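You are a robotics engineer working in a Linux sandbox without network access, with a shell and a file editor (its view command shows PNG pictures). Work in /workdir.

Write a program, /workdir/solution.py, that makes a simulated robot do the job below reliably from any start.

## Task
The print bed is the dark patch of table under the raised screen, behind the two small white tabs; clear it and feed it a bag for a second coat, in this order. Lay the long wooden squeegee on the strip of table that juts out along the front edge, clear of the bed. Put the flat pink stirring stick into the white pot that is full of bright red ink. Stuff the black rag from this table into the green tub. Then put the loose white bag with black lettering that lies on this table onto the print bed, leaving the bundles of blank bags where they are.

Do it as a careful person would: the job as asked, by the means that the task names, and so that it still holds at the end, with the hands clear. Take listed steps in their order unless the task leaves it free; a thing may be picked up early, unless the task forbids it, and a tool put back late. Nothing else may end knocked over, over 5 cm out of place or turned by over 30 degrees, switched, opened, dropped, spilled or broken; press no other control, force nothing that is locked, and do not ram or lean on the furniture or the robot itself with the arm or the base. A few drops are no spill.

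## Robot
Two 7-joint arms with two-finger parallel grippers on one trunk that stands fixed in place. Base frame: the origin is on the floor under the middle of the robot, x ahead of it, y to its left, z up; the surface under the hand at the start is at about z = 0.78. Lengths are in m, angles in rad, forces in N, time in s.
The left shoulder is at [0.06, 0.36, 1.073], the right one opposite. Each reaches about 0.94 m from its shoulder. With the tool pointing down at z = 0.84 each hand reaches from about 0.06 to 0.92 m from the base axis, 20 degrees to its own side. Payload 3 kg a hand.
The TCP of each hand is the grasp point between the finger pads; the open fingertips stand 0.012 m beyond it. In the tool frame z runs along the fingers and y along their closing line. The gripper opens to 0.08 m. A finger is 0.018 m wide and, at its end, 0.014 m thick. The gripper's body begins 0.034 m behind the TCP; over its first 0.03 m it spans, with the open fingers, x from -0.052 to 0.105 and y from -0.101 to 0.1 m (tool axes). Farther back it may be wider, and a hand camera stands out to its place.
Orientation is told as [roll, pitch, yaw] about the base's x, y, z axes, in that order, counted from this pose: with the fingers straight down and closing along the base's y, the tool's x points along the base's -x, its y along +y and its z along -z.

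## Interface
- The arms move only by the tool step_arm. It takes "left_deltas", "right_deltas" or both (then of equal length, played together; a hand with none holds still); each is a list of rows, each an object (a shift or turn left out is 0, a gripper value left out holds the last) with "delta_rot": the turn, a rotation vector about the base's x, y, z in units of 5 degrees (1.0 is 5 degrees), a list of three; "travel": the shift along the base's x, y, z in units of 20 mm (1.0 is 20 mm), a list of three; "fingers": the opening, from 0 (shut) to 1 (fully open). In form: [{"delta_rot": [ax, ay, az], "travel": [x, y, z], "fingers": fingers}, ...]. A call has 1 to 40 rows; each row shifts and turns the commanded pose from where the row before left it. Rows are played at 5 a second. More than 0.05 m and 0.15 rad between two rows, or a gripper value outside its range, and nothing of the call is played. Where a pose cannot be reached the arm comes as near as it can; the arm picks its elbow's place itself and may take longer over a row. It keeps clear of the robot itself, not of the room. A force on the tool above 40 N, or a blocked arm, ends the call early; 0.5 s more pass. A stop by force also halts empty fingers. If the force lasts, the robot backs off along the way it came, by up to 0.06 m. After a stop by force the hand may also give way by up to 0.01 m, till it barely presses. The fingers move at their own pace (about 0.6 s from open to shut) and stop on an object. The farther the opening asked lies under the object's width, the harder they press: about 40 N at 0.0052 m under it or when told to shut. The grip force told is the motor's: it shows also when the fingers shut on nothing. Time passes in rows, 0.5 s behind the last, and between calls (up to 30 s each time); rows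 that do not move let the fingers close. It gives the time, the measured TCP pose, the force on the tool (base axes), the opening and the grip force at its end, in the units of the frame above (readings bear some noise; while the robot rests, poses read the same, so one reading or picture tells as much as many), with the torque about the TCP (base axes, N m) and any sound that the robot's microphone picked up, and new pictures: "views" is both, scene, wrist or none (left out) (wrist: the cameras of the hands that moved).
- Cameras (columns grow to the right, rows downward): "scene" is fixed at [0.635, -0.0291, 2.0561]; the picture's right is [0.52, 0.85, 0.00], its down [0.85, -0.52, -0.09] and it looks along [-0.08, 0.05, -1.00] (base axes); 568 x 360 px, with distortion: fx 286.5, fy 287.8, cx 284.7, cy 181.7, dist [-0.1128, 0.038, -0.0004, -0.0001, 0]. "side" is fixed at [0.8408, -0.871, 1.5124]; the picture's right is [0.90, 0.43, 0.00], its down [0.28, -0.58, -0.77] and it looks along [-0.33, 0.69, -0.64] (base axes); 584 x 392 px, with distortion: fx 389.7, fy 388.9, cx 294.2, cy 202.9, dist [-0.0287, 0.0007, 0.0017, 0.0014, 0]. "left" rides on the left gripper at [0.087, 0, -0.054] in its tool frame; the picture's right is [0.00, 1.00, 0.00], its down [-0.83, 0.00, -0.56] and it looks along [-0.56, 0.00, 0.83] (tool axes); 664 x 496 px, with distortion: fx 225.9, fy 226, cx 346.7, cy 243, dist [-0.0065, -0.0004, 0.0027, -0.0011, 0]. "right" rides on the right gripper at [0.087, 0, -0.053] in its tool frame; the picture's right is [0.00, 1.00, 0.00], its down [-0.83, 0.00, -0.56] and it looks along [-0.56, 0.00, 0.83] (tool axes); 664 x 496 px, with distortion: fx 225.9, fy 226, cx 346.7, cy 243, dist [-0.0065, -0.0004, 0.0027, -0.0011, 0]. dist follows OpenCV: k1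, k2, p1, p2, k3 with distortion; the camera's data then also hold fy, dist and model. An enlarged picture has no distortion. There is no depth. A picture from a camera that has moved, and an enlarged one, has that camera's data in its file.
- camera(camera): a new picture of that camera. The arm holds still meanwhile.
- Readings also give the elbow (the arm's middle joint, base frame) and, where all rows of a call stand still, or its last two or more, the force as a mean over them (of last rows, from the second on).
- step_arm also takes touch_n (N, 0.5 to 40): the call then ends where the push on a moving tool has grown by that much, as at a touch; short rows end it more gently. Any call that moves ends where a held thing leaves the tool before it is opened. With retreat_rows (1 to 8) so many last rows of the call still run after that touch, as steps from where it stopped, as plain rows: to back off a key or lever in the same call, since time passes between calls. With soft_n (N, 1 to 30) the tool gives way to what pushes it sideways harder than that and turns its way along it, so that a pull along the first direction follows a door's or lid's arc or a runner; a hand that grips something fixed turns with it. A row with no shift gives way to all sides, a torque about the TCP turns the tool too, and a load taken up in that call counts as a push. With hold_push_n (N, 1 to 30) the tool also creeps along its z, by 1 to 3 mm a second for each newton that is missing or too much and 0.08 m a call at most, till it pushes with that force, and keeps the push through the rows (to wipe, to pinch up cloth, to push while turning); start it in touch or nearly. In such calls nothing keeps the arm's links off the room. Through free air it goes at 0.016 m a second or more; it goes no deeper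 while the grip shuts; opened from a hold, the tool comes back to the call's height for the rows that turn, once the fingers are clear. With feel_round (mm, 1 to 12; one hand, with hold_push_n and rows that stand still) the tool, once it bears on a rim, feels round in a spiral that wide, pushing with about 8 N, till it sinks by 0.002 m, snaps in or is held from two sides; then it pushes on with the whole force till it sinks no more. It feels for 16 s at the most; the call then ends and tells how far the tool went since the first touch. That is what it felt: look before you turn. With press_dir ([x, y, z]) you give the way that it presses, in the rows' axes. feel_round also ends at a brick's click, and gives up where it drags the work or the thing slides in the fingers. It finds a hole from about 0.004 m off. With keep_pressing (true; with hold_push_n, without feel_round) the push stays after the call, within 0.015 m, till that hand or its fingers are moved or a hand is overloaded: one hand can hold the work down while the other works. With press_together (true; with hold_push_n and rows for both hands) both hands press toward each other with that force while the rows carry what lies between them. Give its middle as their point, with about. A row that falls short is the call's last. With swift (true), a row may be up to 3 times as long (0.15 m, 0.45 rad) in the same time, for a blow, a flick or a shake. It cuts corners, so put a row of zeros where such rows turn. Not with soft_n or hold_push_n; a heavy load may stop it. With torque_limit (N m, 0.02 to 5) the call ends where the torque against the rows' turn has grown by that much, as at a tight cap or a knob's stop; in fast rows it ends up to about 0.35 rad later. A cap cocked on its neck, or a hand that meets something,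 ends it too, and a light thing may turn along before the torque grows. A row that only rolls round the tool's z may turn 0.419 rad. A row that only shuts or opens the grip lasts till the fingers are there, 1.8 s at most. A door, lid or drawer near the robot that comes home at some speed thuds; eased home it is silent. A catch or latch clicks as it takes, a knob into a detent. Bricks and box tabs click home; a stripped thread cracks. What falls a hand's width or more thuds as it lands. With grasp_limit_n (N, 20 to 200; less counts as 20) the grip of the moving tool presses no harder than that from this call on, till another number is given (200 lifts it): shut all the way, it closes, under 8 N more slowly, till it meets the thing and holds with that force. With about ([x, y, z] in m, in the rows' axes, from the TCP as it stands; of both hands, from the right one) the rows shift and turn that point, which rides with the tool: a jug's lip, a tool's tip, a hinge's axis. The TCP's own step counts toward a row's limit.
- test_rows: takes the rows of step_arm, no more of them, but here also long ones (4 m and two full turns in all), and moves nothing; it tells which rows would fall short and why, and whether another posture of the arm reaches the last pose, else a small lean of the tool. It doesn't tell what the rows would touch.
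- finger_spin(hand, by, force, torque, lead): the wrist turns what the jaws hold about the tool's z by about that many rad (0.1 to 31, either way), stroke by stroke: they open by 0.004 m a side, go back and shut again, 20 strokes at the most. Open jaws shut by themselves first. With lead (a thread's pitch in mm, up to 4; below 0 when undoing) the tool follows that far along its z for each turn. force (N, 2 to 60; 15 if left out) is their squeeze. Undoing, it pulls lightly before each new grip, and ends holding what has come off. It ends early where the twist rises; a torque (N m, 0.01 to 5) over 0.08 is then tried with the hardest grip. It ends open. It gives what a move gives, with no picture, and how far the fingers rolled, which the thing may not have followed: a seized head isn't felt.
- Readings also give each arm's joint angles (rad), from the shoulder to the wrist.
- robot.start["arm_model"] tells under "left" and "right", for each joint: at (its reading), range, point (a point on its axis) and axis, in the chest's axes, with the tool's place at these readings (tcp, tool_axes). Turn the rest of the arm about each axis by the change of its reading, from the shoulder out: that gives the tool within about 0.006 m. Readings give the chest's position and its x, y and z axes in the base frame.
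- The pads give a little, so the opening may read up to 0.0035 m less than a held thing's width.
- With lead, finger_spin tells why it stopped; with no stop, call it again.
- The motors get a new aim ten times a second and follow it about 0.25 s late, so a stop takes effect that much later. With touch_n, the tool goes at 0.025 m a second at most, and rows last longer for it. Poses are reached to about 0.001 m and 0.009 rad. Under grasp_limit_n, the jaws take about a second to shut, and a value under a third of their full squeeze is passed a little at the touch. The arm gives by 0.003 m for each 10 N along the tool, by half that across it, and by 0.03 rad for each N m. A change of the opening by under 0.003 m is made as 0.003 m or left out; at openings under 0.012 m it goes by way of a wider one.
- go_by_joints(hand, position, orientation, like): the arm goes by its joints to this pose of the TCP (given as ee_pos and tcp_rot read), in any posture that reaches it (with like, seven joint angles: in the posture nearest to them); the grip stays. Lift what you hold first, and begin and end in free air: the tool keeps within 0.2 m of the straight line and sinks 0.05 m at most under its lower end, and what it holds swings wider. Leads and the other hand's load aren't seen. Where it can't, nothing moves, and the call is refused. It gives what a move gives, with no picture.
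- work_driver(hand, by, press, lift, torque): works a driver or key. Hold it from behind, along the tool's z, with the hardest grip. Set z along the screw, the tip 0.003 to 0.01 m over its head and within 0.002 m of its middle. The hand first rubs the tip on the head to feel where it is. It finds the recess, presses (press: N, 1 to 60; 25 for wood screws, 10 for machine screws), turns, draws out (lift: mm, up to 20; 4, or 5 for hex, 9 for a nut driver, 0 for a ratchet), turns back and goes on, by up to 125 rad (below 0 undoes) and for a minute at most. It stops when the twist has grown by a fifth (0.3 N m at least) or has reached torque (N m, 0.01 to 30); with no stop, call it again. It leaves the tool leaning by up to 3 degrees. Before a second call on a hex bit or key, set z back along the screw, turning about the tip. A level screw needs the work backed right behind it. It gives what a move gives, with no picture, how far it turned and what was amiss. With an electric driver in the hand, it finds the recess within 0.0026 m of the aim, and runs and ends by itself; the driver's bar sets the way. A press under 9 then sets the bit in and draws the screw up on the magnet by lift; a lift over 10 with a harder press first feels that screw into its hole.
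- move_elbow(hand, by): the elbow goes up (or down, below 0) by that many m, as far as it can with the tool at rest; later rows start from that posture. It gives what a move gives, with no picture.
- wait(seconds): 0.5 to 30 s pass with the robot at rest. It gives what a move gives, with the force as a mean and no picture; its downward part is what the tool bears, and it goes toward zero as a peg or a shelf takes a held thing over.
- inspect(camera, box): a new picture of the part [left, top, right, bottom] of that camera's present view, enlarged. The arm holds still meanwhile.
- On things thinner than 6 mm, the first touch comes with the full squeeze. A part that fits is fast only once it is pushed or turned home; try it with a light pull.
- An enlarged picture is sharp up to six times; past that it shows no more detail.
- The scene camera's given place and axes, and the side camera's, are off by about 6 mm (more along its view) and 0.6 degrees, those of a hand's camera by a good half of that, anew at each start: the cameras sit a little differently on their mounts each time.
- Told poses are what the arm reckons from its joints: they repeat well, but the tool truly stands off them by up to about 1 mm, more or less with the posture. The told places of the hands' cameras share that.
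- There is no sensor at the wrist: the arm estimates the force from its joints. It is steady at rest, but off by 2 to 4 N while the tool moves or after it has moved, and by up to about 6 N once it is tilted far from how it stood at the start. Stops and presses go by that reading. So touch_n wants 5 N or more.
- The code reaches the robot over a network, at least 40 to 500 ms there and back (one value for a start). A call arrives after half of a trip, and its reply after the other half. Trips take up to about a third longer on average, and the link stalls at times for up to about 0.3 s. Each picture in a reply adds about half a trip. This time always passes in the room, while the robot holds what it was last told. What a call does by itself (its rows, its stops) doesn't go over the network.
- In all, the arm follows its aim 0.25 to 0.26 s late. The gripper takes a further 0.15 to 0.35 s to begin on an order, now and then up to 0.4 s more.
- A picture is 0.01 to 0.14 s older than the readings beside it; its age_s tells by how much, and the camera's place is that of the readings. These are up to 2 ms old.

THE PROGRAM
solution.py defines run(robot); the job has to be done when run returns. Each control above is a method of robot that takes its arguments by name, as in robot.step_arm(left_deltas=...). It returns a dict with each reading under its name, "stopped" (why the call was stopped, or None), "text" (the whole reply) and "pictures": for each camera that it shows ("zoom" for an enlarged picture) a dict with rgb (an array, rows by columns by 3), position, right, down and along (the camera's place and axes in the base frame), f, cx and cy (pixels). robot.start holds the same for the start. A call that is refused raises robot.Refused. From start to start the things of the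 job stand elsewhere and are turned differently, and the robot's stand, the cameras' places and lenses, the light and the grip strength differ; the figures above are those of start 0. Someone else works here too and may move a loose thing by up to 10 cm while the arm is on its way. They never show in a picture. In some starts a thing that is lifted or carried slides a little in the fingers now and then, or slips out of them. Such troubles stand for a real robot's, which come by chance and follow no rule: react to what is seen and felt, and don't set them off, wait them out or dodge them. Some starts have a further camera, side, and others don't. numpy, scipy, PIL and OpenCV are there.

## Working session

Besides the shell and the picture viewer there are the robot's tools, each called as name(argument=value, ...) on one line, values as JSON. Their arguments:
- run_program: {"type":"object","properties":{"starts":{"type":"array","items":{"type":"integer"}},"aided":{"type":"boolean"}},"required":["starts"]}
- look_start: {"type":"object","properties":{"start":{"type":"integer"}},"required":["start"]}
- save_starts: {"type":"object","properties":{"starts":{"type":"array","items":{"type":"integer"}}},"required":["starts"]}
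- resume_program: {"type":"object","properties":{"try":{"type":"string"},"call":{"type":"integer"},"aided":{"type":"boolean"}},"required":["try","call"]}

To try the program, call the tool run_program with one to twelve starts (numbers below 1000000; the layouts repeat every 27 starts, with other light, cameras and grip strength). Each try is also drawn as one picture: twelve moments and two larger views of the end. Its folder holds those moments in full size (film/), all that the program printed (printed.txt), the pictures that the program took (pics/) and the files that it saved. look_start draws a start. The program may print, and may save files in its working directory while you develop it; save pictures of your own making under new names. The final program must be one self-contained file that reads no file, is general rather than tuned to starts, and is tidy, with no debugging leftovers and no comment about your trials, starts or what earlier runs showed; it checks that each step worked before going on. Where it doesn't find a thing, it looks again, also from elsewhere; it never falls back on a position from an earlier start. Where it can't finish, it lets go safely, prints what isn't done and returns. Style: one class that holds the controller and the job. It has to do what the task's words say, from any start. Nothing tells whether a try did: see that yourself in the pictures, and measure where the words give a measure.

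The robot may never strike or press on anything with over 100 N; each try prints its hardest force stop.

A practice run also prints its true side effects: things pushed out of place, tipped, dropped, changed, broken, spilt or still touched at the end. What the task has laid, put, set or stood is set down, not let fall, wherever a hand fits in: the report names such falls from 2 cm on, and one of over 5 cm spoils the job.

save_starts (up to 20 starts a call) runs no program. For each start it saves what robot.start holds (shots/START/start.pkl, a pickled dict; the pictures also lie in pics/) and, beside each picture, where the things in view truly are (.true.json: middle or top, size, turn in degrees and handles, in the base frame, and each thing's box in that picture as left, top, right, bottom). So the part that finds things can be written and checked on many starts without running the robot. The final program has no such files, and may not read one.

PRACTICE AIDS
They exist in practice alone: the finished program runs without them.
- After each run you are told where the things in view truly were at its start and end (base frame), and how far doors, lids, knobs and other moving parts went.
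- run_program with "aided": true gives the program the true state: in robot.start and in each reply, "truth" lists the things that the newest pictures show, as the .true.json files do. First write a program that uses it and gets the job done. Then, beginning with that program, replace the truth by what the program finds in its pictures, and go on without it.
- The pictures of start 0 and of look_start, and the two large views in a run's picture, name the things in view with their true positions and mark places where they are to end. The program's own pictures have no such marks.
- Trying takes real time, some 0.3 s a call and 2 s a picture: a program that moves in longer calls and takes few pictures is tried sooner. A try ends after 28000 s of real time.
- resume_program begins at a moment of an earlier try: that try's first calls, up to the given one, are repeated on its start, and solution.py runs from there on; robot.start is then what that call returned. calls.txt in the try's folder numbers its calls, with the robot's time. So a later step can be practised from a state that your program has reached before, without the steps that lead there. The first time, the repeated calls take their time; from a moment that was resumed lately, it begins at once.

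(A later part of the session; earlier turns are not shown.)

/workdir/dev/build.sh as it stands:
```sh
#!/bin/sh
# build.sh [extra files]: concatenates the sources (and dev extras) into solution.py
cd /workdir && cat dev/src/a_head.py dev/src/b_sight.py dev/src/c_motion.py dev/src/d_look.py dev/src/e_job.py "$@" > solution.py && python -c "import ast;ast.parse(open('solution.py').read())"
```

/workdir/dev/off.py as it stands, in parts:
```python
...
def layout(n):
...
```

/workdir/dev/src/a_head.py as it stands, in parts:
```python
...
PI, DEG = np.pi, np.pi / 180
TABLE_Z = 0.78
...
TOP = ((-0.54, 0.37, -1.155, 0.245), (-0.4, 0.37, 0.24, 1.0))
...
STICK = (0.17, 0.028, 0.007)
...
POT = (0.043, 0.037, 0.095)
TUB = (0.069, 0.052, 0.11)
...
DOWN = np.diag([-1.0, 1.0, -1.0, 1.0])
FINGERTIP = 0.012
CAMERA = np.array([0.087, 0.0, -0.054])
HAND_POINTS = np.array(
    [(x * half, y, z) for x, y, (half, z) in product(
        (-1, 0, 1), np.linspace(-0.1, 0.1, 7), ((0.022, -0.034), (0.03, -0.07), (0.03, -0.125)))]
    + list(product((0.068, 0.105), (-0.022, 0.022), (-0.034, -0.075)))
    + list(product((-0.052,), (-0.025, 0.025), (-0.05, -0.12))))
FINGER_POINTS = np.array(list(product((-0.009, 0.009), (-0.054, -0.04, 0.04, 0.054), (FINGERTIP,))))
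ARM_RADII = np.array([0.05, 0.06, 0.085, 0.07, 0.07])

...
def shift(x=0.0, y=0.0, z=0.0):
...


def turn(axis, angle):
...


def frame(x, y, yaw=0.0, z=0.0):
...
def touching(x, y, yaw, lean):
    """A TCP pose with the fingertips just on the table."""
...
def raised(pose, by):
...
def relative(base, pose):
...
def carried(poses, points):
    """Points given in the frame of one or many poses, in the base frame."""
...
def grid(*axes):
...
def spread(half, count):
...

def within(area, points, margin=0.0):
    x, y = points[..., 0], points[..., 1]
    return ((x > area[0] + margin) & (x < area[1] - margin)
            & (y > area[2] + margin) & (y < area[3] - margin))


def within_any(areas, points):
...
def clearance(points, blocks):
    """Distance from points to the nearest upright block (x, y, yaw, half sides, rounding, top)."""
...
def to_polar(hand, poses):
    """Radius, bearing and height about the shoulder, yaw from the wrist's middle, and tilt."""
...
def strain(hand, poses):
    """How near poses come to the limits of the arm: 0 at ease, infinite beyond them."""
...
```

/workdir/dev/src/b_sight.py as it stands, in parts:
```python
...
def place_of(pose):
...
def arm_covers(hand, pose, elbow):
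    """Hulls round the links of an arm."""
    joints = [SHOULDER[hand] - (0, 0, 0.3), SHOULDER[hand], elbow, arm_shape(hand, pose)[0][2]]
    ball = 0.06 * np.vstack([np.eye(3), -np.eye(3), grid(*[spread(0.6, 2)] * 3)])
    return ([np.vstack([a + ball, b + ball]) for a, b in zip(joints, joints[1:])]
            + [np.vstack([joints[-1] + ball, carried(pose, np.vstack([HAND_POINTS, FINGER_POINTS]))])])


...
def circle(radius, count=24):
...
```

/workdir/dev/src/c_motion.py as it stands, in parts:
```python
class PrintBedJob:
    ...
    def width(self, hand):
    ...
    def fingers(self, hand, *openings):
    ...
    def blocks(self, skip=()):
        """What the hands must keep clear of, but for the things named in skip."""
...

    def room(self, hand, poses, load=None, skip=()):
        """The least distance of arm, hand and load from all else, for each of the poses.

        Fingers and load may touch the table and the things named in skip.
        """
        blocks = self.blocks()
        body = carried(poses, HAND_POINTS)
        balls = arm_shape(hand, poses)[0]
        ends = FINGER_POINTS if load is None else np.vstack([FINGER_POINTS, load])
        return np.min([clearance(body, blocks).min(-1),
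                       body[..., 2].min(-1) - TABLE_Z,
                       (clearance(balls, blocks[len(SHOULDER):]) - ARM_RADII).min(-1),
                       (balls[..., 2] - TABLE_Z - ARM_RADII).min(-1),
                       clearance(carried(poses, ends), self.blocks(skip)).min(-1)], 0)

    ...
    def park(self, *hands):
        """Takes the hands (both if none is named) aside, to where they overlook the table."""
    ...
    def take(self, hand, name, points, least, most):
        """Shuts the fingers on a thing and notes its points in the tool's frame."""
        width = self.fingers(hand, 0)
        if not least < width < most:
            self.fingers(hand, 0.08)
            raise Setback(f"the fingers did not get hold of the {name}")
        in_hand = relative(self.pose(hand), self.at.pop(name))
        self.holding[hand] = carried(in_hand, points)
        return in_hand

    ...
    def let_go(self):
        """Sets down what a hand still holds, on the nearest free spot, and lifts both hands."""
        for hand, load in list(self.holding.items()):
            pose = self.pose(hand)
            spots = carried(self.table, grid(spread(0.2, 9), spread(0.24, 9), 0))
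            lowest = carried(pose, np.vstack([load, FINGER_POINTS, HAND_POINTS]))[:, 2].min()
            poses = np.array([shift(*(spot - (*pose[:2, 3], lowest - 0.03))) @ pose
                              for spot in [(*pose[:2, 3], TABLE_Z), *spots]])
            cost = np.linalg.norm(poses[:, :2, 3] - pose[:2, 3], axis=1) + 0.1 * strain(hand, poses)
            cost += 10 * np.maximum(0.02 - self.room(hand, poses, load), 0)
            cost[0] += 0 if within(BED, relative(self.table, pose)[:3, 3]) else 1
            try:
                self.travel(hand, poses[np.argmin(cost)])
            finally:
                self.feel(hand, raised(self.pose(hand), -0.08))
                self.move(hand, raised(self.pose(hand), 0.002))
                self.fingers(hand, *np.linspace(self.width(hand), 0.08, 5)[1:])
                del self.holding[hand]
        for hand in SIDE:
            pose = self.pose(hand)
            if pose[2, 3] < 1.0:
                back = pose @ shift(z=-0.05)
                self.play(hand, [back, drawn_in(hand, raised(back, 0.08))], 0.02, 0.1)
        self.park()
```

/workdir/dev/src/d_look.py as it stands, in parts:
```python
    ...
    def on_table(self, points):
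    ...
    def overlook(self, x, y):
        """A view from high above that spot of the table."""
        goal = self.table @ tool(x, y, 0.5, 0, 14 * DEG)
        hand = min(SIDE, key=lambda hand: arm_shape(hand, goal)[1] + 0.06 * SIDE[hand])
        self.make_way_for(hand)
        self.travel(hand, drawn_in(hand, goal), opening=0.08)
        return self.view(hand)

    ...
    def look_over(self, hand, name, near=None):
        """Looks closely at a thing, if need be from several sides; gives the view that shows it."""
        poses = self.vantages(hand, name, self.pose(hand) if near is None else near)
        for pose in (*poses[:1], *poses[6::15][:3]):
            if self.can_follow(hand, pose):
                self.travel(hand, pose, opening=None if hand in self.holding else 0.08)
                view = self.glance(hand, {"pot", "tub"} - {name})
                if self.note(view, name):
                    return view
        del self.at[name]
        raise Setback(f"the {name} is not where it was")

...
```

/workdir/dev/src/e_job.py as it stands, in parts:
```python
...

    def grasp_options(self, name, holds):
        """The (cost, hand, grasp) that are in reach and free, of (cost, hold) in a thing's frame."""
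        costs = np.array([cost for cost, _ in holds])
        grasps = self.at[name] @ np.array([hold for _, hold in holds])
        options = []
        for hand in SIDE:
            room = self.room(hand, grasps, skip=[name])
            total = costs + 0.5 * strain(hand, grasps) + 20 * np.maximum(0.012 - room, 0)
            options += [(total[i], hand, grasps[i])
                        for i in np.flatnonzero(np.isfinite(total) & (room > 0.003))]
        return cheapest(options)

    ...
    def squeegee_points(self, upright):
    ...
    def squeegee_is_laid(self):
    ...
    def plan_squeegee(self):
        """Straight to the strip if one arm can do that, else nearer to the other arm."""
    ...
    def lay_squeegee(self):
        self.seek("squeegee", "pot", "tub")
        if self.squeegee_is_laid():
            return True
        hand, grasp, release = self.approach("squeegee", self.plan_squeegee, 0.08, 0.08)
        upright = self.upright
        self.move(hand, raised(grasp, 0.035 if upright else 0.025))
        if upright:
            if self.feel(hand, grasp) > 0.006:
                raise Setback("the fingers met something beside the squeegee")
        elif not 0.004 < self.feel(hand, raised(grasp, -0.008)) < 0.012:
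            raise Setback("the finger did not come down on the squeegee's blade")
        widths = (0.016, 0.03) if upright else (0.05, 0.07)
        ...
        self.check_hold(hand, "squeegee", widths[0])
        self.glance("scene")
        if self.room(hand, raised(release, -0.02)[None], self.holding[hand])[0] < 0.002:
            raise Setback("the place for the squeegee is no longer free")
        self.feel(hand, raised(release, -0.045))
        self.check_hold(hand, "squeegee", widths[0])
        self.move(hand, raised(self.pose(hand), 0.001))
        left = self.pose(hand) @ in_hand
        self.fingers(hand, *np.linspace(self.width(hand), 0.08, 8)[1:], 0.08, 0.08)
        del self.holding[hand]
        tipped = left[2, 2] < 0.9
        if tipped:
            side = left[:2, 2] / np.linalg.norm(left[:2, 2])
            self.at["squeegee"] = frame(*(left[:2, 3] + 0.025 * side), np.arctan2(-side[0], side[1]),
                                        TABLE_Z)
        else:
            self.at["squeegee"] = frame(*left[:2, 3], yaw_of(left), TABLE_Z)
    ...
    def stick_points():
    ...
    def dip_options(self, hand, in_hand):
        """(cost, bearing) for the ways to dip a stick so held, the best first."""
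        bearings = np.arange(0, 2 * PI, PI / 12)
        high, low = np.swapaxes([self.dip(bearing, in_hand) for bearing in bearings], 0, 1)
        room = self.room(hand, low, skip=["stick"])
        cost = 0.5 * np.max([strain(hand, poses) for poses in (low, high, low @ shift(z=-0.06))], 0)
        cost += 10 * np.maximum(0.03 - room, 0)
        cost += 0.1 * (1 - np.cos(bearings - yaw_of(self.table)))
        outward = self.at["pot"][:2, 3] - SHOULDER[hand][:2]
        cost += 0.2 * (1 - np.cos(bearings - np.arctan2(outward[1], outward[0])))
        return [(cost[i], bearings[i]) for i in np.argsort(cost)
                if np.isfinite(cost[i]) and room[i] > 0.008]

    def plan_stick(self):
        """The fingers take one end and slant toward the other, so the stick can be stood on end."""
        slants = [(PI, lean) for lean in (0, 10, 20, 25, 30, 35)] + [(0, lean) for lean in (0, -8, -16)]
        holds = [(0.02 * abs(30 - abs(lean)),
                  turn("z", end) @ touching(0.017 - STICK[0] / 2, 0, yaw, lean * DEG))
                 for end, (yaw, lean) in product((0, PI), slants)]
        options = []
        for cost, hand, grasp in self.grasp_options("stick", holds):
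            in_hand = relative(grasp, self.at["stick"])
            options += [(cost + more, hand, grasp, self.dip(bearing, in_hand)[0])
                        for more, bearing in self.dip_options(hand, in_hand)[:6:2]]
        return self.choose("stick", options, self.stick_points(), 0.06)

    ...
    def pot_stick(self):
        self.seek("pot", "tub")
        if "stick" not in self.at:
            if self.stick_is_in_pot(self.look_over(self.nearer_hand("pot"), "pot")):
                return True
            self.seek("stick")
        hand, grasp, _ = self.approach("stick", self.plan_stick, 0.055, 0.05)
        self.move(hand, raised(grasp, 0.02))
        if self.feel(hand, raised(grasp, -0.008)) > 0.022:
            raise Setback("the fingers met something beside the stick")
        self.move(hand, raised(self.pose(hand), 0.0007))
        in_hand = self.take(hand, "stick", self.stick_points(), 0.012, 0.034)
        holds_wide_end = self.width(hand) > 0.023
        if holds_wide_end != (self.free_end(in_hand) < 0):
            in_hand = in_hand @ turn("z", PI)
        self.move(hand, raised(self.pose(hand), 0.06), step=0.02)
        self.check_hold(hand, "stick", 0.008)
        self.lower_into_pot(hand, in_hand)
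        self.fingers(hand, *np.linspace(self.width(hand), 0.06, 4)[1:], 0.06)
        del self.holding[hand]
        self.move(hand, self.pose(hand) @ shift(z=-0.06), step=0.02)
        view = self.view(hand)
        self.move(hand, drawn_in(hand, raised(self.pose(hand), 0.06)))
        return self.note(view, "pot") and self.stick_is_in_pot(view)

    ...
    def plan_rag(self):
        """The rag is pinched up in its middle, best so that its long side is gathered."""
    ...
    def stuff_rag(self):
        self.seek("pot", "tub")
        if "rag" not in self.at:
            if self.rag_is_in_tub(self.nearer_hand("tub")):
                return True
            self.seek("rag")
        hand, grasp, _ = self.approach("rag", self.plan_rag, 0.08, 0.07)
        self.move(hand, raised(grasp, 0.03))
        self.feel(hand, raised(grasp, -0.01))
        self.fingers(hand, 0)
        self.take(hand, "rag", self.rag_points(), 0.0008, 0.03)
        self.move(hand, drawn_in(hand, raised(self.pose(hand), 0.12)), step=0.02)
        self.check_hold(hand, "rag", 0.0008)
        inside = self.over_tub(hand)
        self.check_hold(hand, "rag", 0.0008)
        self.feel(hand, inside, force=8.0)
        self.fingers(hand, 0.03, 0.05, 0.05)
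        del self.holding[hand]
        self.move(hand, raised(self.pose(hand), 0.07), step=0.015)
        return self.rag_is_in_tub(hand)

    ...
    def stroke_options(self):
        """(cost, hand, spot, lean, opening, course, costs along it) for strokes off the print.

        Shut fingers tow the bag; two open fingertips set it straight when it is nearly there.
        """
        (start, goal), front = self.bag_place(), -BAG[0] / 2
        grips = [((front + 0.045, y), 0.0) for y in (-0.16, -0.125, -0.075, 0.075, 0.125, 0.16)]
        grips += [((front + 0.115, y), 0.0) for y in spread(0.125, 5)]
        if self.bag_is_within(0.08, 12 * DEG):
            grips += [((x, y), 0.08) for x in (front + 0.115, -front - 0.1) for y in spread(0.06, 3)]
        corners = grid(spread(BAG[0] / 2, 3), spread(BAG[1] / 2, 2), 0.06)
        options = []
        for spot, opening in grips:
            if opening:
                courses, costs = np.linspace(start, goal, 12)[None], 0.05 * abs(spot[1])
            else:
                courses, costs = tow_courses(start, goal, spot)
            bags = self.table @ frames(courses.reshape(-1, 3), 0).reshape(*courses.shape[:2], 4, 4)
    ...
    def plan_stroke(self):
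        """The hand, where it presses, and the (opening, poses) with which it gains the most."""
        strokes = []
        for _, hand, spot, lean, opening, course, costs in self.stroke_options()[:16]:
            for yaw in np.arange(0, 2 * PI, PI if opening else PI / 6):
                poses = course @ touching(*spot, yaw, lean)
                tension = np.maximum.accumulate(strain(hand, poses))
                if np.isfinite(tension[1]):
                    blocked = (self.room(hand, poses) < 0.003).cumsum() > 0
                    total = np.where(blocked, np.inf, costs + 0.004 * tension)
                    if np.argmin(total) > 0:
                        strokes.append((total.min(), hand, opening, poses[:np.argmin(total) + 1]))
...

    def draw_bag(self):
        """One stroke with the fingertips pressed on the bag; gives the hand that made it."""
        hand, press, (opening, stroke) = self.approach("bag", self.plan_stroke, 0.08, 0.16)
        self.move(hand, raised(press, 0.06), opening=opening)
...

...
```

View /workdir/runs/015_start3/film.png

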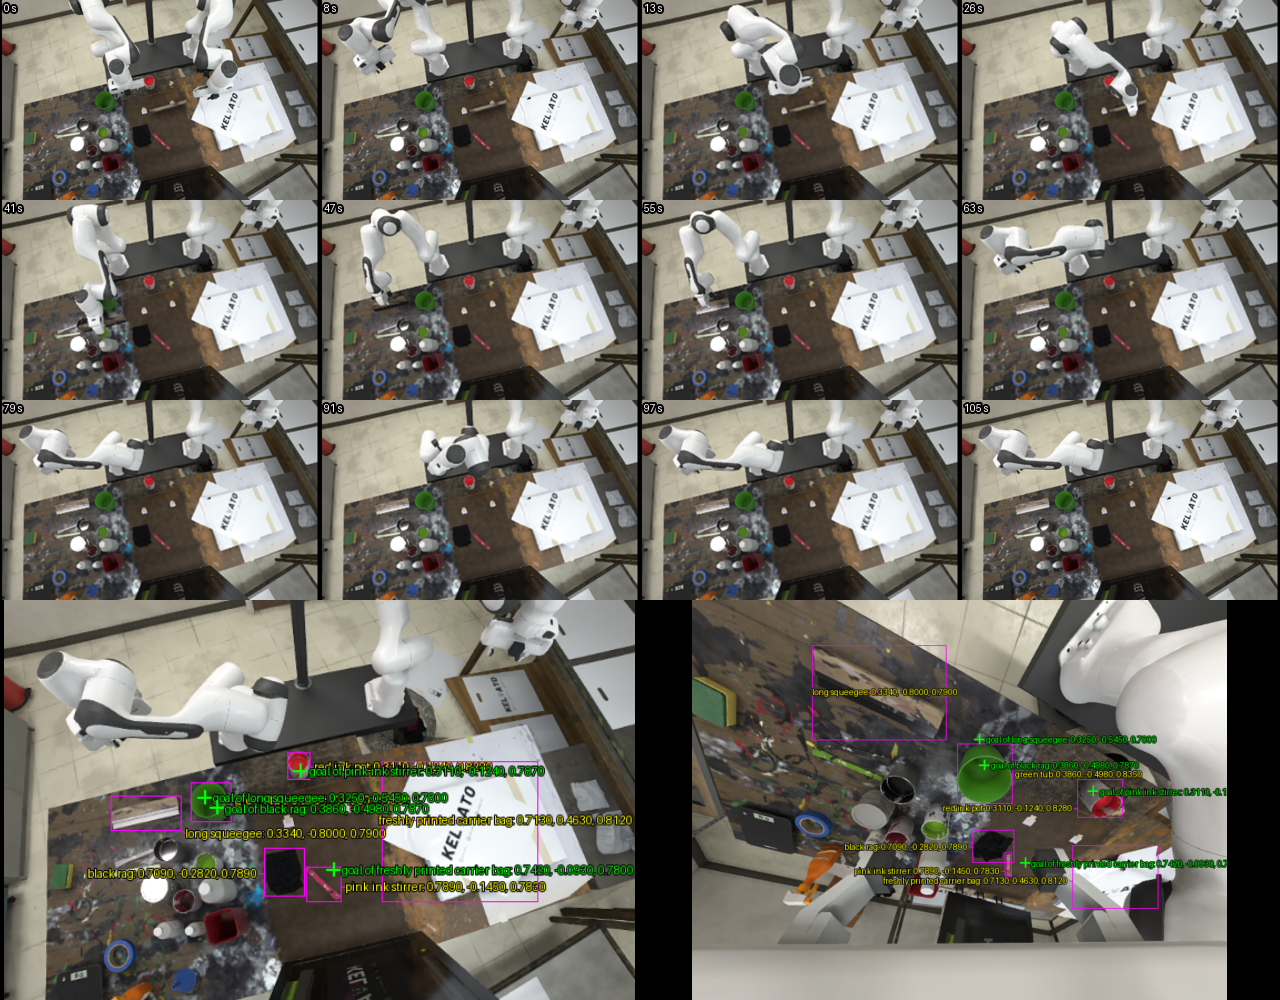

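```bash
cd /workdir && python - <<'EOF'
import re
def sub(f,a,b,n=1):
    s=open(f).read(); assert s.count(a)>=1,(f,a); 
    if n: assert s.count(a)==n,(f,a,s.count(a))
    open(f,'w').write(s.replace(a,b))
A,B,C,D,E=['dev/src/%s.py'%x for x in ('a_head','b_sight','c_motion','d_look','e_job')]
sub(A,"FINGER_POINTS = np.array(list(product((-0.009, 0.009), (-0.054, -0.04, 0.04, 0.054), (FINGERTIP,))))\n","")
sub(A,"FINGERTIP = 0.012\n","OPEN, FINGERTIP = 0.08, 0.012\n")
sub(A,'''def within(area, points, margin=0.0):''','''def fingertips(opening=OPEN):
    inner, outer = opening / 2, opening / 2 + 0.014
    return grid(spread(0.009, 2), (-outer, -inner, inner, outer), FINGERTIP)


def within(area, points, margin=0.0):''')
sub(B,"np.vstack([HAND_POINTS, FINGER_POINTS])","np.vstack([HAND_POINTS, fingertips()])")
sub(C,"def room(self, hand, poses, load=None, skip=()):","def room(self, hand, poses, load=None, skip=(), opening=OPEN):")
sub(C,"ends = FINGER_POINTS if load is None else np.vstack([FINGER_POINTS, load])","ends = fingertips(opening) if load is None else np.vstack([fingertips(opening), load])")
sub(C,"np.vstack([load, FINGER_POINTS, HAND_POINTS])","np.vstack([load, fingertips(), HAND_POINTS])")
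for f in (C,D,E):
    s=open(f).read()
    s=s.replace("opening=0.08","opening=OPEN").replace("/ 0.08","/ OPEN").replace("self.fingers(hand, 0.08)","self.fingers(hand, OPEN)").replace("self.width(hand), 0.08,","self.width(hand), OPEN,").replace("holding else 0.08","holding else OPEN").replace("[1:], 0.08, 0.08)","[1:], OPEN, OPEN)")
    open(f,'w').write(s)
sub(E,'''    def grasp_options(self, name, holds):
        """The (cost, hand, grasp) that are in reach and free, of (cost, hold) in a thing's frame."""''','''    def grasp_options(self, name, holds, opening=OPEN):
        """The (cost, hand, grasp) that are in reach and free, of (cost, hold) in a thing's frame.

        Where there is no other way, a finger may come down on the rag, which is soft.
        """''')
sub(E,'''            room = self.room(hand, grasps, skip=[name])
            total = costs + 0.5 * strain(hand, grasps) + 20 * np.maximum(0.012 - room, 0)
            options += [(total[i], hand, grasps[i])
                        for i in np.flatnonzero(np.isfinite(total) & (room > 0.003))]''','''            room = self.room(hand, grasps, skip=[name], opening=opening)
            free = self.room(hand, grasps, skip=[name, "rag"], opening=opening) > 0.003
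            total = costs + 0.5 * strain(hand, grasps) + 30 * np.maximum(0.012 - room, 0)
            options += [(total[i], hand, grasps[i]) for i in np.flatnonzero(np.isfinite(total) & free)]''')
sub(E,'''        holds = [(0.02 * abs(30 - abs(lean)),
                  turn("z", end) @ touching(0.017 - STICK[0] / 2, 0, yaw, lean * DEG))
                 for end, (yaw, lean) in product((0, PI), slants)]
        options = []
        for cost, hand, grasp in self.grasp_options("stick", holds):''','''        holds = [(0.02 * abs(30 - abs(lean)) + 15 * inset,
                  turn("z", end) @ touching(inset - STICK[0] / 2, 0, yaw, lean * DEG))
                 for end, inset, (yaw, lean) in product((0, PI), (0.017, 0.03, 0.045), slants)]
        options = []
        for cost, hand, grasp in self.grasp_options("stick", holds, STICK_OPENING)[:30]:''')
sub(E,'self.plan_stick, 0.055, 0.05)','self.plan_stick, STICK_OPENING, 0.05)')
sub(E,'self.plan_squeegee, 0.08, 0.08)','self.plan_squeegee, OPEN, 0.08)')
sub(E,'self.plan_rag, 0.08, 0.07)','self.plan_rag, OPEN, 0.07)')
sub(E,'self.plan_stroke, 0.08, 0.16)','self.plan_stroke, OPEN, 0.16)')
sub(E,'grips += [((x, y), 0.08)','grips += [((x, y), OPEN)')
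sub(E,'room = self.room(hand, low, skip=["stick"])','room = self.room(hand, low, skip=["stick", "pot"])')
sub(E,'blocked = (self.room(hand, poses) < 0.003)','blocked = (self.room(hand, poses, opening=opening) < 0.003)')
sub(A,"OPEN, FINGERTIP = 0.08, 0.012\n","OPEN, STICK_OPENING, FINGERTIP = 0.08, 0.05, 0.012\n")
EOF
grep -n "0\.08" dev/src/[cde]*.py; cat dev/p1.py
```

```text
dev/src/c_motion.py:55:        if not ended or distance > 0.012 or angle > 0.08:
dev/src/c_motion.py:145:        poses = sweep(hand, stops, 0.08, 0.3)
dev/src/c_motion.py:206:                self.feel(hand, raised(self.pose(hand), -0.08))
dev/src/c_motion.py:214:                self.play(hand, [back, drawn_in(hand, raised(back, 0.08))], 0.02, 0.1)
dev/src/e_job.py:105:        for x, y, yaw in grid((-0.2, -0.14, -0.08), spread(0.2, 9), np.arange(0, 2 * PI, PI / 6)):
dev/src/e_job.py:132:                             + 0.08 * np.abs(moved[:, 3] + moved[:, 1]))
dev/src/e_job.py:145:        hand, grasp, release = self.approach("squeegee", self.plan_squeegee, OPEN, 0.08)
dev/src/e_job.py:235:                    - 0.08 * ramp(np.abs(moves[:, 0]), 0, 0.15) - np.abs(moves[:, 1]))
dev/src/e_job.py:274:            points = carried(stick, grid(np.linspace(0.085, 0.165, 12), spread(0.007, 3), 0.003))
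dev/src/e_job.py:412:        if self.bag_is_within(0.08, 12 * DEG):
dev/src/e_job.py:465:        self.play(hand, stops[1:], 0.02, 0.08, hold_push_n=8 if opening else 5, press_dir=[0, 0, -1])
exec(open('dev/off.py').read())
rng=np.random.default_rng(int(sys.argv[2]) if len(sys.argv)>2 else 1)
for n in eval(sys.argv[1]):
    j=layout(n); [j.at.pop(k) for k in ('squeegee','stick','rag')]; j.dipped=True; j.at['pot']=j.at['pot']@turn('z',PI+yaw_of(j.table))
    if len(sys.argv)>2:
        a=rng.uniform(0,2*PI); j.at['bag']=shift(0.1*np.cos(a),0.1*np.sin(a))@j.at['bag']
    out=[]; t=time.time()
    for k in range(8):
        if j.bag_is_within(0.015,3*DEG): break
        c=j.plan_stroke()
        if c is None: out.append('NONE'); break
        h,p,(op,poses)=c; spot=relative(j.at['bag'],p); lean=np.arccos(-p[2,2])/DEG
        L=np.linalg.norm(np.diff(poses[:,:3,3],axis=0),axis=1).sum(); e=rng.normal(size=3)*L*(0.04,0.04,0.12)*(0.3 if op else 1)
        j.at['bag']=frame(*(place_of(poses[-1]@np.linalg.inv(spot))+e),TABLE_Z); j.put(h,raised(poses[-1],0.06))
        pl=j.bag_place()[0]
        out.append('%s%s(%.2f,%.2f)l%.0f L%.2f>%.2f,%.2f,%.0f'%(h[0],'N' if op else '',spot[0,3],spot[1,3],lean,L,pl[0],pl[1],pl[2]/DEG))
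    print(n,j.table[:2,3].round(2),'%.0fs'%(time.time()-t),' | '.join(out),flush=True)
```

```bash
cd /workdir && sed -i 's/room = self.room(hand, low, skip=\["stick", "pot"\])/room = self.room(hand, low, skip=["stick"])/' dev/src/e_job.py && cat > dev/p3.py <<'EOF'
from off import *
seed=int(sys.argv[2]); rng=np.random.default_rng(seed)
def outline_pts(j,name):
    if name=='squeegee': P=j.squeegee_points(j.upright)
    elif name=='stick': P=j.stick_points()
    elif name=='rag': P=grid(spread(.075,5),spread(.06,5),0)
    else: P=np.c_[circle(POT[0] if name=='pot' else TUB[0]),np.zeros(24)]
    return P*(1,1,0)
def perturb(j,name):
    for _ in range(200):
        a=rng.uniform(0,2*PI); d=rng.uniform(.05,.1); p=shift(d*np.cos(a),d*np.sin(a))@j.at[name]@turn('z',rng.uniform(-.3,.3))
        P=carried(p,outline_pts(j,name))
        if clearance(P,j.blocks([name])[2:]).min()>0.005 and within_any(TOP,j.on_table(P)).all(): j.at[name]=p; return
for n in eval(sys.argv[1]):
    j=layout(n); out=[]; t=time.time()
    who=rng.choice(['squeegee','stick','rag','pot','tub']) if seed else None
    if who: perturb(j,who)
    for k in range(3):
        c=j.plan_squeegee()
        if c is None: out.append('SQ NONE'); j.at.pop('squeegee'); break
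        h,g,r=c; left=raised(r,-.03)@relative(g,j.at['squeegee']); tipped=left[2,2]<.9
        if tipped:
            side = left[:2, 2] / np.linalg.norm(left[:2, 2]); j.at["squeegee"] = frame(*(left[:2, 3] + 0.025 * side), np.arctan2(-side[0], side[1]),TABLE_Z); j.upright=False
        else: j.at['squeegee']=frame(*place_of(left),TABLE_Z)
        out.append('sq %s r%.2f>%.2f %s'%(h[0],to_polar(h,g)[0],to_polar(h,r)[0],np.round(j.on_table(j.at['squeegee'][None,:3,3])[0,:2],2))); j.park()
        if j.squeegee_is_laid(): break
    c=j.plan_stick()
    if c is None: out.append('STICK NONE')
    else:
        h,g,r=c; ih=relative(j.at['stick'],g); out.append('st %s r%.2f>%.2f x%.3f lean%.0f room%.3f'%(h[0],to_polar(h,g)[0],to_polar(h,r)[0],ih[0,3],np.arccos(-g[2,2])/DEG,j.room(h,g[None],skip=['stick'],opening=STICK_OPENING)[0]))
        j.dipped=True; j.at['pot']=frame(*j.at['pot'][:2,3],np.arctan2(*(r[:2,3]-j.at['pot'][:2,3])[::-1]),TABLE_Z)
    j.at.pop('stick'); j.park()
    c=j.plan_rag()
    if c is None: out.append('RAG NONE')
    else:
        h,g,r=c; out.append('rag %s r%.2f>%.2f off%.3f lean%.0f z%.3f'%(h[0],to_polar(h,g)[0],to_polar(h,r)[0],np.linalg.norm((g-j.at['rag'])[:2,3]),np.arccos(-g[2,2])/DEG,r[2,3]-.12))
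    print(n,who,'%.0fs'%(time.time()-t),' | '.join(out),flush=True)
EOF
cd dev && (OMP_NUM_THREADS=1 python p3.py "range(27)" 0 > ../out/p3_0.txt 2>&1 & OMP_NUM_THREADS=1 python p3.py "range(27)" 1 > ../out/p3_1.txt 2>&1; wait; cat ../out/p3_0.txt; grep -E "NONE|Error" ../out/p3_1.txt)
```

```text
0 None 4s sq r r0.59>0.33 [-0.46 -0.49] | st r r0.76>0.35 x-0.055 lean30 room0.014 | rag r r0.65>0.39 off0.000 lean0 z0.863
1 None 4s sq r r0.57>0.39 [-0.46 -0.53] | st l r0.81>0.54 x0.068 lean30 room0.033 | rag r r0.65>0.40 off0.000 lean0 z0.863
2 None 3s sq l r0.63>0.61 [-0.42 -0.09] | st r r0.77>0.47 x0.068 lean30 room0.033 | rag r r0.65>0.24 off0.000 lean0 z0.892
3 None 4s sq r r0.59>0.49 [-0.41 -0.69] | st r r0.69>0.30 x-0.068 lean30 room0.007 | rag r r0.65>0.35 off0.000 lean0 z0.870
4 None 1s sq l r0.65>0.64 [-0.42 -0.05] | st r r0.84>0.44 x-0.068 lean30 room0.033 | rag r r0.70>0.43 off0.000 lean0 z0.863
5 None 1s sq r r0.62>0.37 [-0.42 -0.05] | st r r0.80>0.55 x0.068 lean30 room0.033 | rag r r0.70>0.37 off0.000 lean0 z0.866
6 None 3s sq r r0.63>0.34 [-0.42 -0.37] | st r r0.78>0.39 x0.068 lean30 room0.019 | rag r r0.65>0.29 off0.000 lean0 z0.875
7 None 4s sq l r0.85>0.57 [-0.2   0.15] | sq r r0.64>0.30 [-0.46 -0.45] | st r r0.78>0.31 x0.068 lean30 room0.033 | rag r r0.65>0.28 off0.000 lean0 z0.875
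8 None 2s sq r r0.68>0.33 [-0.42 -0.17] | st l r0.79>0.48 x0.068 lean16 room0.019 | rag r r0.70>0.37 off0.000 lean0 z0.866
9 None 3s sq r r0.58>0.33 [-0.46 -0.49] | st r r0.79>0.46 x-0.068 lean30 room0.014 | rag r r0.65>0.25 off0.000 lean0 z0.882
10 None 2s sq l r0.62>0.74 [-0.41 -0.33] | st l r0.75>0.22 x0.068 lean30 room0.033 | rag l r0.79>0.47 off0.000 lean0 z0.863
11 None 4s sq l r0.69>0.52 [-0.45 -0.01] | st l r0.82>0.49 x0.068 lean30 room0.033 | rag r r0.65>0.39 off0.000 lean0 z0.863
12 None 3s sq r r0.56>0.34 [-0.42 -0.37] | st r r0.77>0.33 x0.068 lean30 room0.033 | rag r r0.65>0.21 off0.000 lean0 z0.892
13 None 3s sq l r0.83>0.69 [-0.45 -0.13] | st r r0.78>0.37 x0.055 lean30 room0.012 | rag r r0.70>0.43 off0.000 lean0 z0.863
14 None 3s sq r r0.72>0.46 [-0.41 -0.61] | st r r0.84>0.42 x-0.068 lean30 room0.033 | rag r r0.70>0.31 off0.000 lean0 z0.875
15 None 3s sq r r0.80>0.47 [-0.41  0.03] | st l r0.84>0.44 x-0.068 lean30 room0.033 | rag r r0.67>0.32 off0.000 lean0 z0.875
16 None 2s sq r r0.71>0.34 [-0.42 -0.13] | st l r0.79>0.45 x-0.068 lean30 room0.033 | rag r r0.70>0.44 off0.000 lean0 z0.863
17 None 2s sq l r0.68>0.65 [-0.46 -0.05] | st r r0.84>0.42 x0.068 lean30 room0.033 | rag r r0.65>0.40 off0.000 lean0 z0.863
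18 None 3s sq r r0.59>0.39 [-0.45 -0.53] | st r r0.75>0.30 x-0.068 lean30 room0.033 | rag r r0.65>0.36 off0.000 lean0 z0.866
19 None 2s sq r r0.68>0.34 [-0.42 -0.13] | st r r0.75>0.48 x-0.068 lean30 room0.033 | rag r r0.70>0.41 off0.000 lean15 z0.863
20 None 3s sq r r0.58>0.33 [-0.46 -0.49] | st r r0.80>0.43 x-0.068 lean30 room0.033 | rag r r0.65>0.25 off0.000 lean0 z0.882
21 None 4s sq r r0.63>0.46 [-0.41 -0.65] | st r r0.79>0.34 x-0.068 lean30 room0.033 | rag r r0.65>0.23 off0.000 lean0 z0.892
22 None 3s sq r r0.75>0.27 [-0.42 -0.37] | st l r0.81>0.25 x0.068 lean16 room0.019 | rag r r0.67>0.46 off0.000 lean0 z0.863
23 None 3s sq r r0.71>0.38 [-0.46 -0.41] | st r r0.70>0.34 x-0.068 lean30 room0.033 | rag r r0.70>0.32 off0.000 lean0 z0.875
24 None 2s sq r r0.49>0.32 [-0.42 -0.01] | st r r0.84>0.48 x-0.068 lean16 room0.019 | rag r r0.65>0.33 off0.000 lean0 z0.870
25 None 3s sq l r0.57>0.80 [-0.38 -0.49] | st l r0.80>0.26 x-0.068 lean30 room0.033 | rag r r0.71>0.42 off0.000 lean0 z0.863
26 None 2s sq r r0.64>0.35 [-0.46 -0.13] | st r r0.81>0.50 x-0.068 lean30 room0.033 | rag r r0.75>0.45 off0.000 lean0 z0.863
```

```bash
cd /workdir && dev/build.sh dev/wrap.py && cd dev && (for s in 2 3 4 5; do OMP_NUM_THREADS=1 python p3.py "range(27)" $s > ../out/p3_$s.txt 2>&1; done &) ; echo started
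```

```text
started
```

run_program(starts=[3,12], aided=true)

```text
start 3: the program crashed; ended at 42 s after 19 calls; force stops 0; side effects: none; picture: runs/016_start3/film.png
truly, at the start (base frame, m): long squeegee middle [0.548, -0.029, 0.821], turned 92.0 degrees; table front strip top [0.325, -0.545, 0.78], turned -90.0 degrees; pink ink stirrer middle [0.789, -0.145, 0.783], turned 32.0 degrees; red ink pot middle [0.311, -0.124, 0.828], turned -179.0 degrees; black rag middle [0.709, -0.282, 0.789], its own corners [[0.64, -0.334, 0.78], [0.773, -0.339, 0.78], [0.78, -0.218, 0.78], [0.628, -0.218, 0.784]], 72% lying open; green tub middle [0.386, -0.498, 0.835], turned -36.0 degrees; freshly printed carrier bag middle [0.713, 0.463, 0.812], its own corners [[0.742, 0.805, 0.819], [0.391, 0.38, 0.78], [0.681, 0.13, 0.78], [1.033, 0.545, 0.782]], 100% lying open; print bed top [0.742, -0.093, 0.78], turned -90.0 degrees; lid middle [0.727, -0.516, 1.008], turned 4.0 degrees; large thinner bottle middle [0.727, -0.516, 0.896], turned 4.0 degrees
truly, at the end (base frame, m): long squeegee middle [0.551, -0.035, 0.821], turned 92.0 degrees; table front strip top [0.325, -0.545, 0.78], turned -90.0 degrees; pink ink stirrer middle [0.789, -0.145, 0.783], turned 32.0 degrees; red ink pot middle [0.311, -0.124, 0.828], turned -179.0 degrees; black rag middle [0.709, -0.282, 0.789], its own corners [[0.64, -0.334, 0.78], [0.773, -0.339, 0.78], [0.78, -0.218, 0.78], [0.628, -0.218, 0.784]], 72% lying open; green tub middle [0.386, -0.498, 0.835], turned -36.0 degrees; freshly printed carrier bag middle [0.713, 0.463, 0.812], its own corners [[0.742, 0.805, 0.819], [0.391, 0.38, 0.78], [0.681, 0.13, 0.78], [1.033, 0.545, 0.782]], 100%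 lying open; print bed top [0.742, -0.093, 0.78], turned -90.0 degrees
ed pose is now the measured one
  [19 42s] SOUND .0001, 1.0]] | heard: thud | stopped in row 6 (right hand): the held thing left the tool; the commanded pose is now the meas
  [19 42s] MOVE FAILED right 0.824 0.609 goal [0.504, -1.033, -0.209, 1.819, 0.001, -0.611] span 0.373 q [0.372, 0.178, 0.241, 1.93, -0.049, 1.035, -0.965] t: 42.3 | left_ee_pos: [0.2696, 0.5999, 1.2396] | left_tcp_rot: [0.002, -0.002, -0.448] | left_force: [0.9, -1.1, -0.1] | left_torque: [0.06, 0.09, 0.06] | left_width: 0.0801 | left_gripper_force: 0.0 | left_joint angles: [-0.183, -0.845, -0.414, 2.293, -0.305, 1.644, -0.939] | left_elbow: [-0.1289, 0.359, 1.3389] | right_ee_pos: [0.5523, -0.0225, 1.0396] | right_tcp_rot: [-0.003, -0.002, 1.6] | right_force: [1.2, -0.4
laying the squeegee on the front strip: the right hand did not get where it was to go
real 61s, cpu 13s, calls 19, pictures 6, t 42
Traceback (most recent call last):
  File "solution.py", line 1399, in persist
    if step():
       ~~~~^^
  File "solution.py", line 1063, in lay_squeegee
    self.travel(hand, release, detours=30)
    ~~~~~~~~~~~^^^^^^^^^^^^^^^^^^^^^^^^^^^
  File "solution.py", line 690, in travel
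    self.move(hand, *way[1], opening=opening)
    ~~~~~~~~~^^^^^^^^^^^^^^^^^^^^^^^^^^^^^^^^
  File "solution.py", line 1481, in move
    try: super().move(hand,*stops,**k)
         ~~~~~~~~~~~~^^^^^^^^^^^^^^^^^
  File "solution.py", line 588, in move
    raise Setback(f"the {hand} hand did not get where it was to go")
<run_path>.Setback: the right hand did not get where it was to go

During handling of the above exception, another exception occurred:

Traceback (most recent call last):
  File "solution.py", line 1515, in run
    try: j.work()
         ~~~~~~^^
  File "solution.py", line 1420, in work
    while steps and self.persist(*steps[0]):
                    ~~~~~~~~~~~~^^^^^^^^^^^
  File "solution.py", line 1403, in persist
    self.withdraw()
    ~~~~~~~~~~~~~^^
  File "solution.py", line 1409, in withdraw
    self.let_go()
    ~~~~~~~~~~~^^
  File "solution.py", line 730, in let_go
    poses = np.array([shift(*(spot - (*pose[:2, 3], lowest - 0.03))) @ pose
                              ~~~~~^~~~~~~~~~~~~~~~~~~~~~~~~~~~~~~
TypeError: unsupported operand type(s) for -: 'tuple' and 'tuple'

start 12: the program ran to its end; ended at 198 s after 110 calls; force stops 0; side effects: none; picture: runs/016_start12/film.png
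truly, at the start (base frame, m): long squeegee middle [0.571, -0.12, 0.822], turned -24.0 degrees; table front strip top [0.325, -0.645, 0.78], turned -90.0 degrees; pink ink stirrer middle [0.872, -0.2, 0.783], turned 168.0 degrees; red ink pot middle [0.317, -0.093, 0.828], turned 79.0 degrees; black rag middle [0.709, -0.382, 0.789], its own corners [[0.641, -0.434, 0.78], [0.773, -0.439, 0.78], [0.78, -0.317, 0.78], [0.628, -0.318, 0.784]], 72% lying open; green tub middle [0.264, -0.312, 0.835], turned 94.0 degrees; freshly printed carrier bag middle [0.713, 0.363, 0.812], its own corners [[0.742, 0.705, 0.819], [0.391, 0.28, 0.78], [0.681, 0.03, 0.78], [1.033, 0.445, 0.782]], 100% lying open; print bed top [0.742, -0.193, 0.78], turned -90.0 degrees; lid middle [0.727, -0.616, 1.008], turned 4.0 degrees; large thinner bottle middle [0.727, -0.616, 0.896], turned 4.0 degrees
truly, at the end (base frame, m): long squeegee middle [0.321, -0.564, 0.79], turned -91.0 degrees; table front strip top [0.325, -0.645, 0.78], turned -90.0 degrees; pink ink stirrer middle [0.303, -0.104, 0.854], turned -146.0 degrees; red ink pot middle [0.317, -0.093, 0.828], turned 79.0 degrees; black rag middle [0.254, -0.311, 0.808], its own corners [[0.24, -0.27, 0.784], [0.225, -0.317, 0.784], [0.291, -0.35, 0.784], [0.248, -0.296, 0.784]], 26% lying open; green tub middle [0.264, -0.312, 0.835], turned 94.0 degrees; freshly printed carrier bag middle [0.751, -0.184, 0.78], its own corners [[0.557, 0.1, 0.78], [0.547, -0.46, 0.78], [0.943, -0.468, 0.78], [0.956, 0.092, 0.78]], 100% lying open; print bed top [0.742, -0.193, 0.78], turned -90.0 degrees
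truly, parts that move: printing screen turns from 0 (shut) to 100 (open) degrees: 100 at the start, 100 to 100 on the way, 100 at the end
 stick right [0.77, 1.93] -> [0.33, 2.04]  0.4s
  [31 61s] note#9 right stick   moved 0.006 1 err [0.001, -0.004] -0.2
  [33 63s] note#10 right stick   moved 0.000 0 err [0.001, -0.005] -0.1
  [36 68s] feel short 0.0073 z 0.7952 F [0.0, 0.1, 0.3]
  [38 70s] take stick 0.0271 0.7954
  [43 76s] note#11 right pot   moved 0.008 0 err [0.003, -0.006]
  [43 76s] stick in hand changed 0.006 0.08 err [0.006, -0.0, 0.002] (was [0.002, -0.001, -0.002]) tilt 68 vs 63
  [47 88s] feel short 0.0131 z 0.9325 F [-3.0, 2.1, -0.3]
  [48 88s] note#12 right pot   moved 0.004 0 err [0.005, -0.002]
  [52 93s] note#13 right pot   moved 0.003 0 err [0.003, -0.005]
  [52 93s] stick in pot? True
Done: putting the stick into the red ink
  [53 93s] plan rag right [0.64, 0.72] -> [0.22, -0.51]  0.2s
  [56 98s] note#14 right rag   moved 0.003 0 err [-0.007, 0.001]
  [58 99s] note#15 right rag   moved 0.005 0 err [-0.007, -0.004]
  [61 105s] feel short 0.0078 z 0.7938 F [-1.2, 0.8, 1.1]
  [63 111s] take rag 0.0026 0.7939
  [68 117s] note#16 right tub   moved 0.012 0 err [-0.002, 0.002]
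  [72 118s] note#17 right tub   moved 0.002 0 err [-0.002, 0.0]
  [74 127s] feel short 0.0013 z 0.8909 F [-1.1, 0.9, 1.5]
  [79 132s] note#18 right tub   moved 0.004 0 err [-0.001, 0.004]
  [79 132s] rag in tub? True ([0.254, -0.311, 0.808], 0.858)
Done: stuffing the rag into the green tub
  [80 132s] plan bag right [0.76, 1.0] -> [0.81, 2.35] spot [-0.233, -0.125] open 0.00 len 0.58 lean 12 0.5s
  [83 139s] note#19 right bag   moved 0.003 1 err [0.003, -0.002] -0.9 at [-0.032, 0.553, 49.237]
  [85 143s] note#20 right bag   moved 0.002 0 err [0.005, -0.003] -0.9 at [-0.031, 0.552, 49.202]
  [88 152s] feel short 0.0081 z 0.7947 F [-1.1, -0.3, 1.8]
  [94 167s] note#21 right bag   moved 0.009 0 err [-0.002, -0.003] 0.9 at [0.015, 0.007, 84.43]
  [95 167s] plan bag right [0.69, 0.67] -> [0.69, 0.77] spot [-0.163, -0.0] open 0.08 len 0.01 lean 0 0.3s
  [98 170s] note#22 right bag   moved 0.001 0 err [-0.001, -0.003] 0.6 at [0.015, 0.006, 84.13]
  [100 175s] note#23 right bag   moved 0.004 0 err [-0.005, -0.004] 1.0 at [0.011, 0.005, 84.588]
  [103 184s] feel short 0.0081 z 0.7931 F [-0.6, 0.9, 1.0]
  [108 191s] note#24 right bag   moved 0.007 1 err [0.002, -0.003] -0.1 at [0.006, 0.003, 88.8]
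Done: putting the bag onto the print bed
  [110 197s] note#25 scene squeegee   moved 0.036 180 err [0.033, 0.002] -179.8 lying
Done: checking that all has stayed in place
real 389s, cpu 21s, calls 110, pictures 25, t 197
```

```bash
cd /workdir && cat runs/016_start3/printed.txt | cut -c1-260 | head -40; cat runs/016_start3/calls.txt | cut -c1-200; head -24 runs/016_start12/printed.txt; grep -E "NONE|Error" out/p3_*.txt
```

```text
  [7 15s] note#4 right pot   err [0.004, -0.009]
  [7 15s] note#4 right tub   err [0.002, -0.004]
  [7 15s] note#4 right squeegee   err [-0.001, 0.029] 0.4 up
  [7 15s] note#4 right stick   err [-0.003, -0.007] 0.3
  [7 15s] note#4 right rag   err [-0.006, -0.006]
  [7 15s] note#4 right bag   err [-0.0, -0.016] -0.7 at [-0.033, 0.552, 49.298]
  [7 15s] table [0.744, -0.103, 0.054] ([0.742, -0.093], 0.0) corr [0.006, -0.005, -0.004]
Done: finding the things
  [7 15s] thought 7.3s before test_rows
  [8 15s] plan squeegee right [0.61, 0.19] -> [0.5, 1.82]  3.1s
  [11 28s] note#5 right squeegee   moved 0.024 1 err [0.003, 0.005] -0.1 up
  [12 28s] plan squeegee right [0.6, 0.22] -> [0.5, 1.82]  2.5s
  [14 33s] note#6 right squeegee   moved 0.001 0 err [0.004, 0.006] -0.2 up
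  [16 38s] feel short 0.0007 z 0.8460 F [1.1, 0.2, -0.2]
  [17 40s] take squeegee 0.0241 0.8464
  [19 42s] STOP stopped in row 6 (right hand): the held thing left the tool; the commanded pose is now the measured one
  [19 42s] SOUND .0001, 1.0]] | heard: thud | stopped in row 6 (right hand): the held thing left the tool; the commanded pose is now the meas
  [19 42s] MOVE FAILED right 0.824 0.609 goal [0.504, -1.033, -0.209, 1.819, 0.001, -0.611] span 0.373 q [0.372, 0.178, 0.241, 1.93, -0.049, 1.035, -0.965] t: 42.3 | left_ee_pos: [0.2696, 0.5999, 1.2396] | left_tcp_rot: [0.002, -0.002, -0.448] | left_force: [0
laying the squeegee on the front strip: the right hand did not get where it was to go
real 61s, cpu 13s, calls 19, pictures 6, t 42
Traceback (most recent call last):
  File "solution.py", line 1399, in persist
    if step():
       ~~~~^^
  File "solution.py", line 1063, in lay_squeegee
    self.travel(hand, release, detours=30)
    ~~~~~~~~~~~^^^^^^^^^^^^^^^^^^^^^^^^^^^
  File "solution.py", line 690, in travel
    self.move(hand, *way[1], opening=opening)
    ~~~~~~~~~^^^^^^^^^^^^^^^^^^^^^^^^^^^^^^^^
  File "solution.py", line 1481, in move
    try: super().move(hand,*stops,**k)
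         ~~~~~~~~~~~~^^^^^^^^^^^^^^^^^
  File "solution.py", line 588, in move
    raise Setback(f"the {hand} hand did not get where it was to go")
<run_path>.Setback: the right hand did not get where it was to go

During handling of the above exception, another exception occurred:

Traceback (most recent call last):
1 4.4 s step_arm
2 8.3 s step_arm
3 8.3 s camera
4 8.4 s camera
5 8.6 s camera
6 14.6 s step_arm
7 14.6 s camera
8 22.1 s test_rows
9 22.2 s test_rows
10 27.5 s step_arm
11 27.5 s camera
12 31.0 s test_rows
13 33.4 s step_arm
14 33.4 s camera
15 35.2 s step_arm
16 38.1 s step_arm
17 39.5 s step_arm
18 40.6 s step_arm
19 42.3 s step_arm
  [7 14s] note#4 right pot   err [0.002, 0.002]
  [7 14s] note#4 right tub   err [0.009, 0.006]
  [7 14s] note#4 right squeegee   err [0.003, 0.005] 179.8 up
  [7 14s] note#4 right stick   err [0.002, 0.002] 0.8
  [7 14s] note#4 right rag   err [-0.006, 0.004]
  [7 14s] note#4 right bag   err [0.001, 0.0] 0.0 at [-0.034, 0.555, 50.169]
  [7 14s] table [0.746, -0.19, -0.077] ([0.742, -0.193], 0.0) corr [-0.001, 0.02, -0.0]
Done: finding the things
  [7 14s] thought 6.8s before test_rows
  [8 14s] plan squeegee right [0.57, 1.49] -> [0.34, 1.4]  2.3s
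  [11 24s] note#5 right squeegee   moved 0.007 0 err [-0.001, -0.001] 179.6 up
  [13 28s] note#6 right squeegee   moved 0.005 1 err [-0.006, -0.0] -179.7 up
  [15 32s] feel short 0.0012 z 0.8452 F [-1.2, 0.1, 0.7]
  [16 34s] take squeegee 0.024 0.8454
  [21 46s] feel short 0.0161 z 0.8352 F [-1.9, 0.9, -2.7]
  [27 55s] note#8 right squeegee   moved 0.008 1 err [-0.003, 0.002] 0.5 lying
Done: laying the squeegee on the front strip
  [28 55s] plan stick right [0.77, 1.93] -> [0.33, 2.04]  0.4s
  [31 61s] note#9 right stick   moved 0.006 1 err [0.001, -0.004] -0.2
  [33 63s] note#10 right stick   moved 0.000 0 err [0.001, -0.005] -0.1
  [36 68s] feel short 0.0073 z 0.7952 F [0.0, 0.1, 0.3]
  [38 70s] take stick 0.0271 0.7954
  [43 76s] note#11 right pot   moved 0.008 0 err [0.003, -0.006]
  [43 76s] stick in hand changed 0.006 0.08 err [0.006, -0.0, 0.002] (was [0.002, -0.001, -0.002]) tilt 68 vs 63
out/p3_3.txt:15 stick 3s sq r r0.80>0.47 [-0.41  0.03] | STICK NONE | rag r r0.67>0.32 off0.000 lean0 z0.875
out/p3_4.txt:14 stick 2s sq r r0.72>0.46 [-0.41 -0.61] | STICK NONE | rag r r0.70>0.31 off0.000 lean0 z0.875
```

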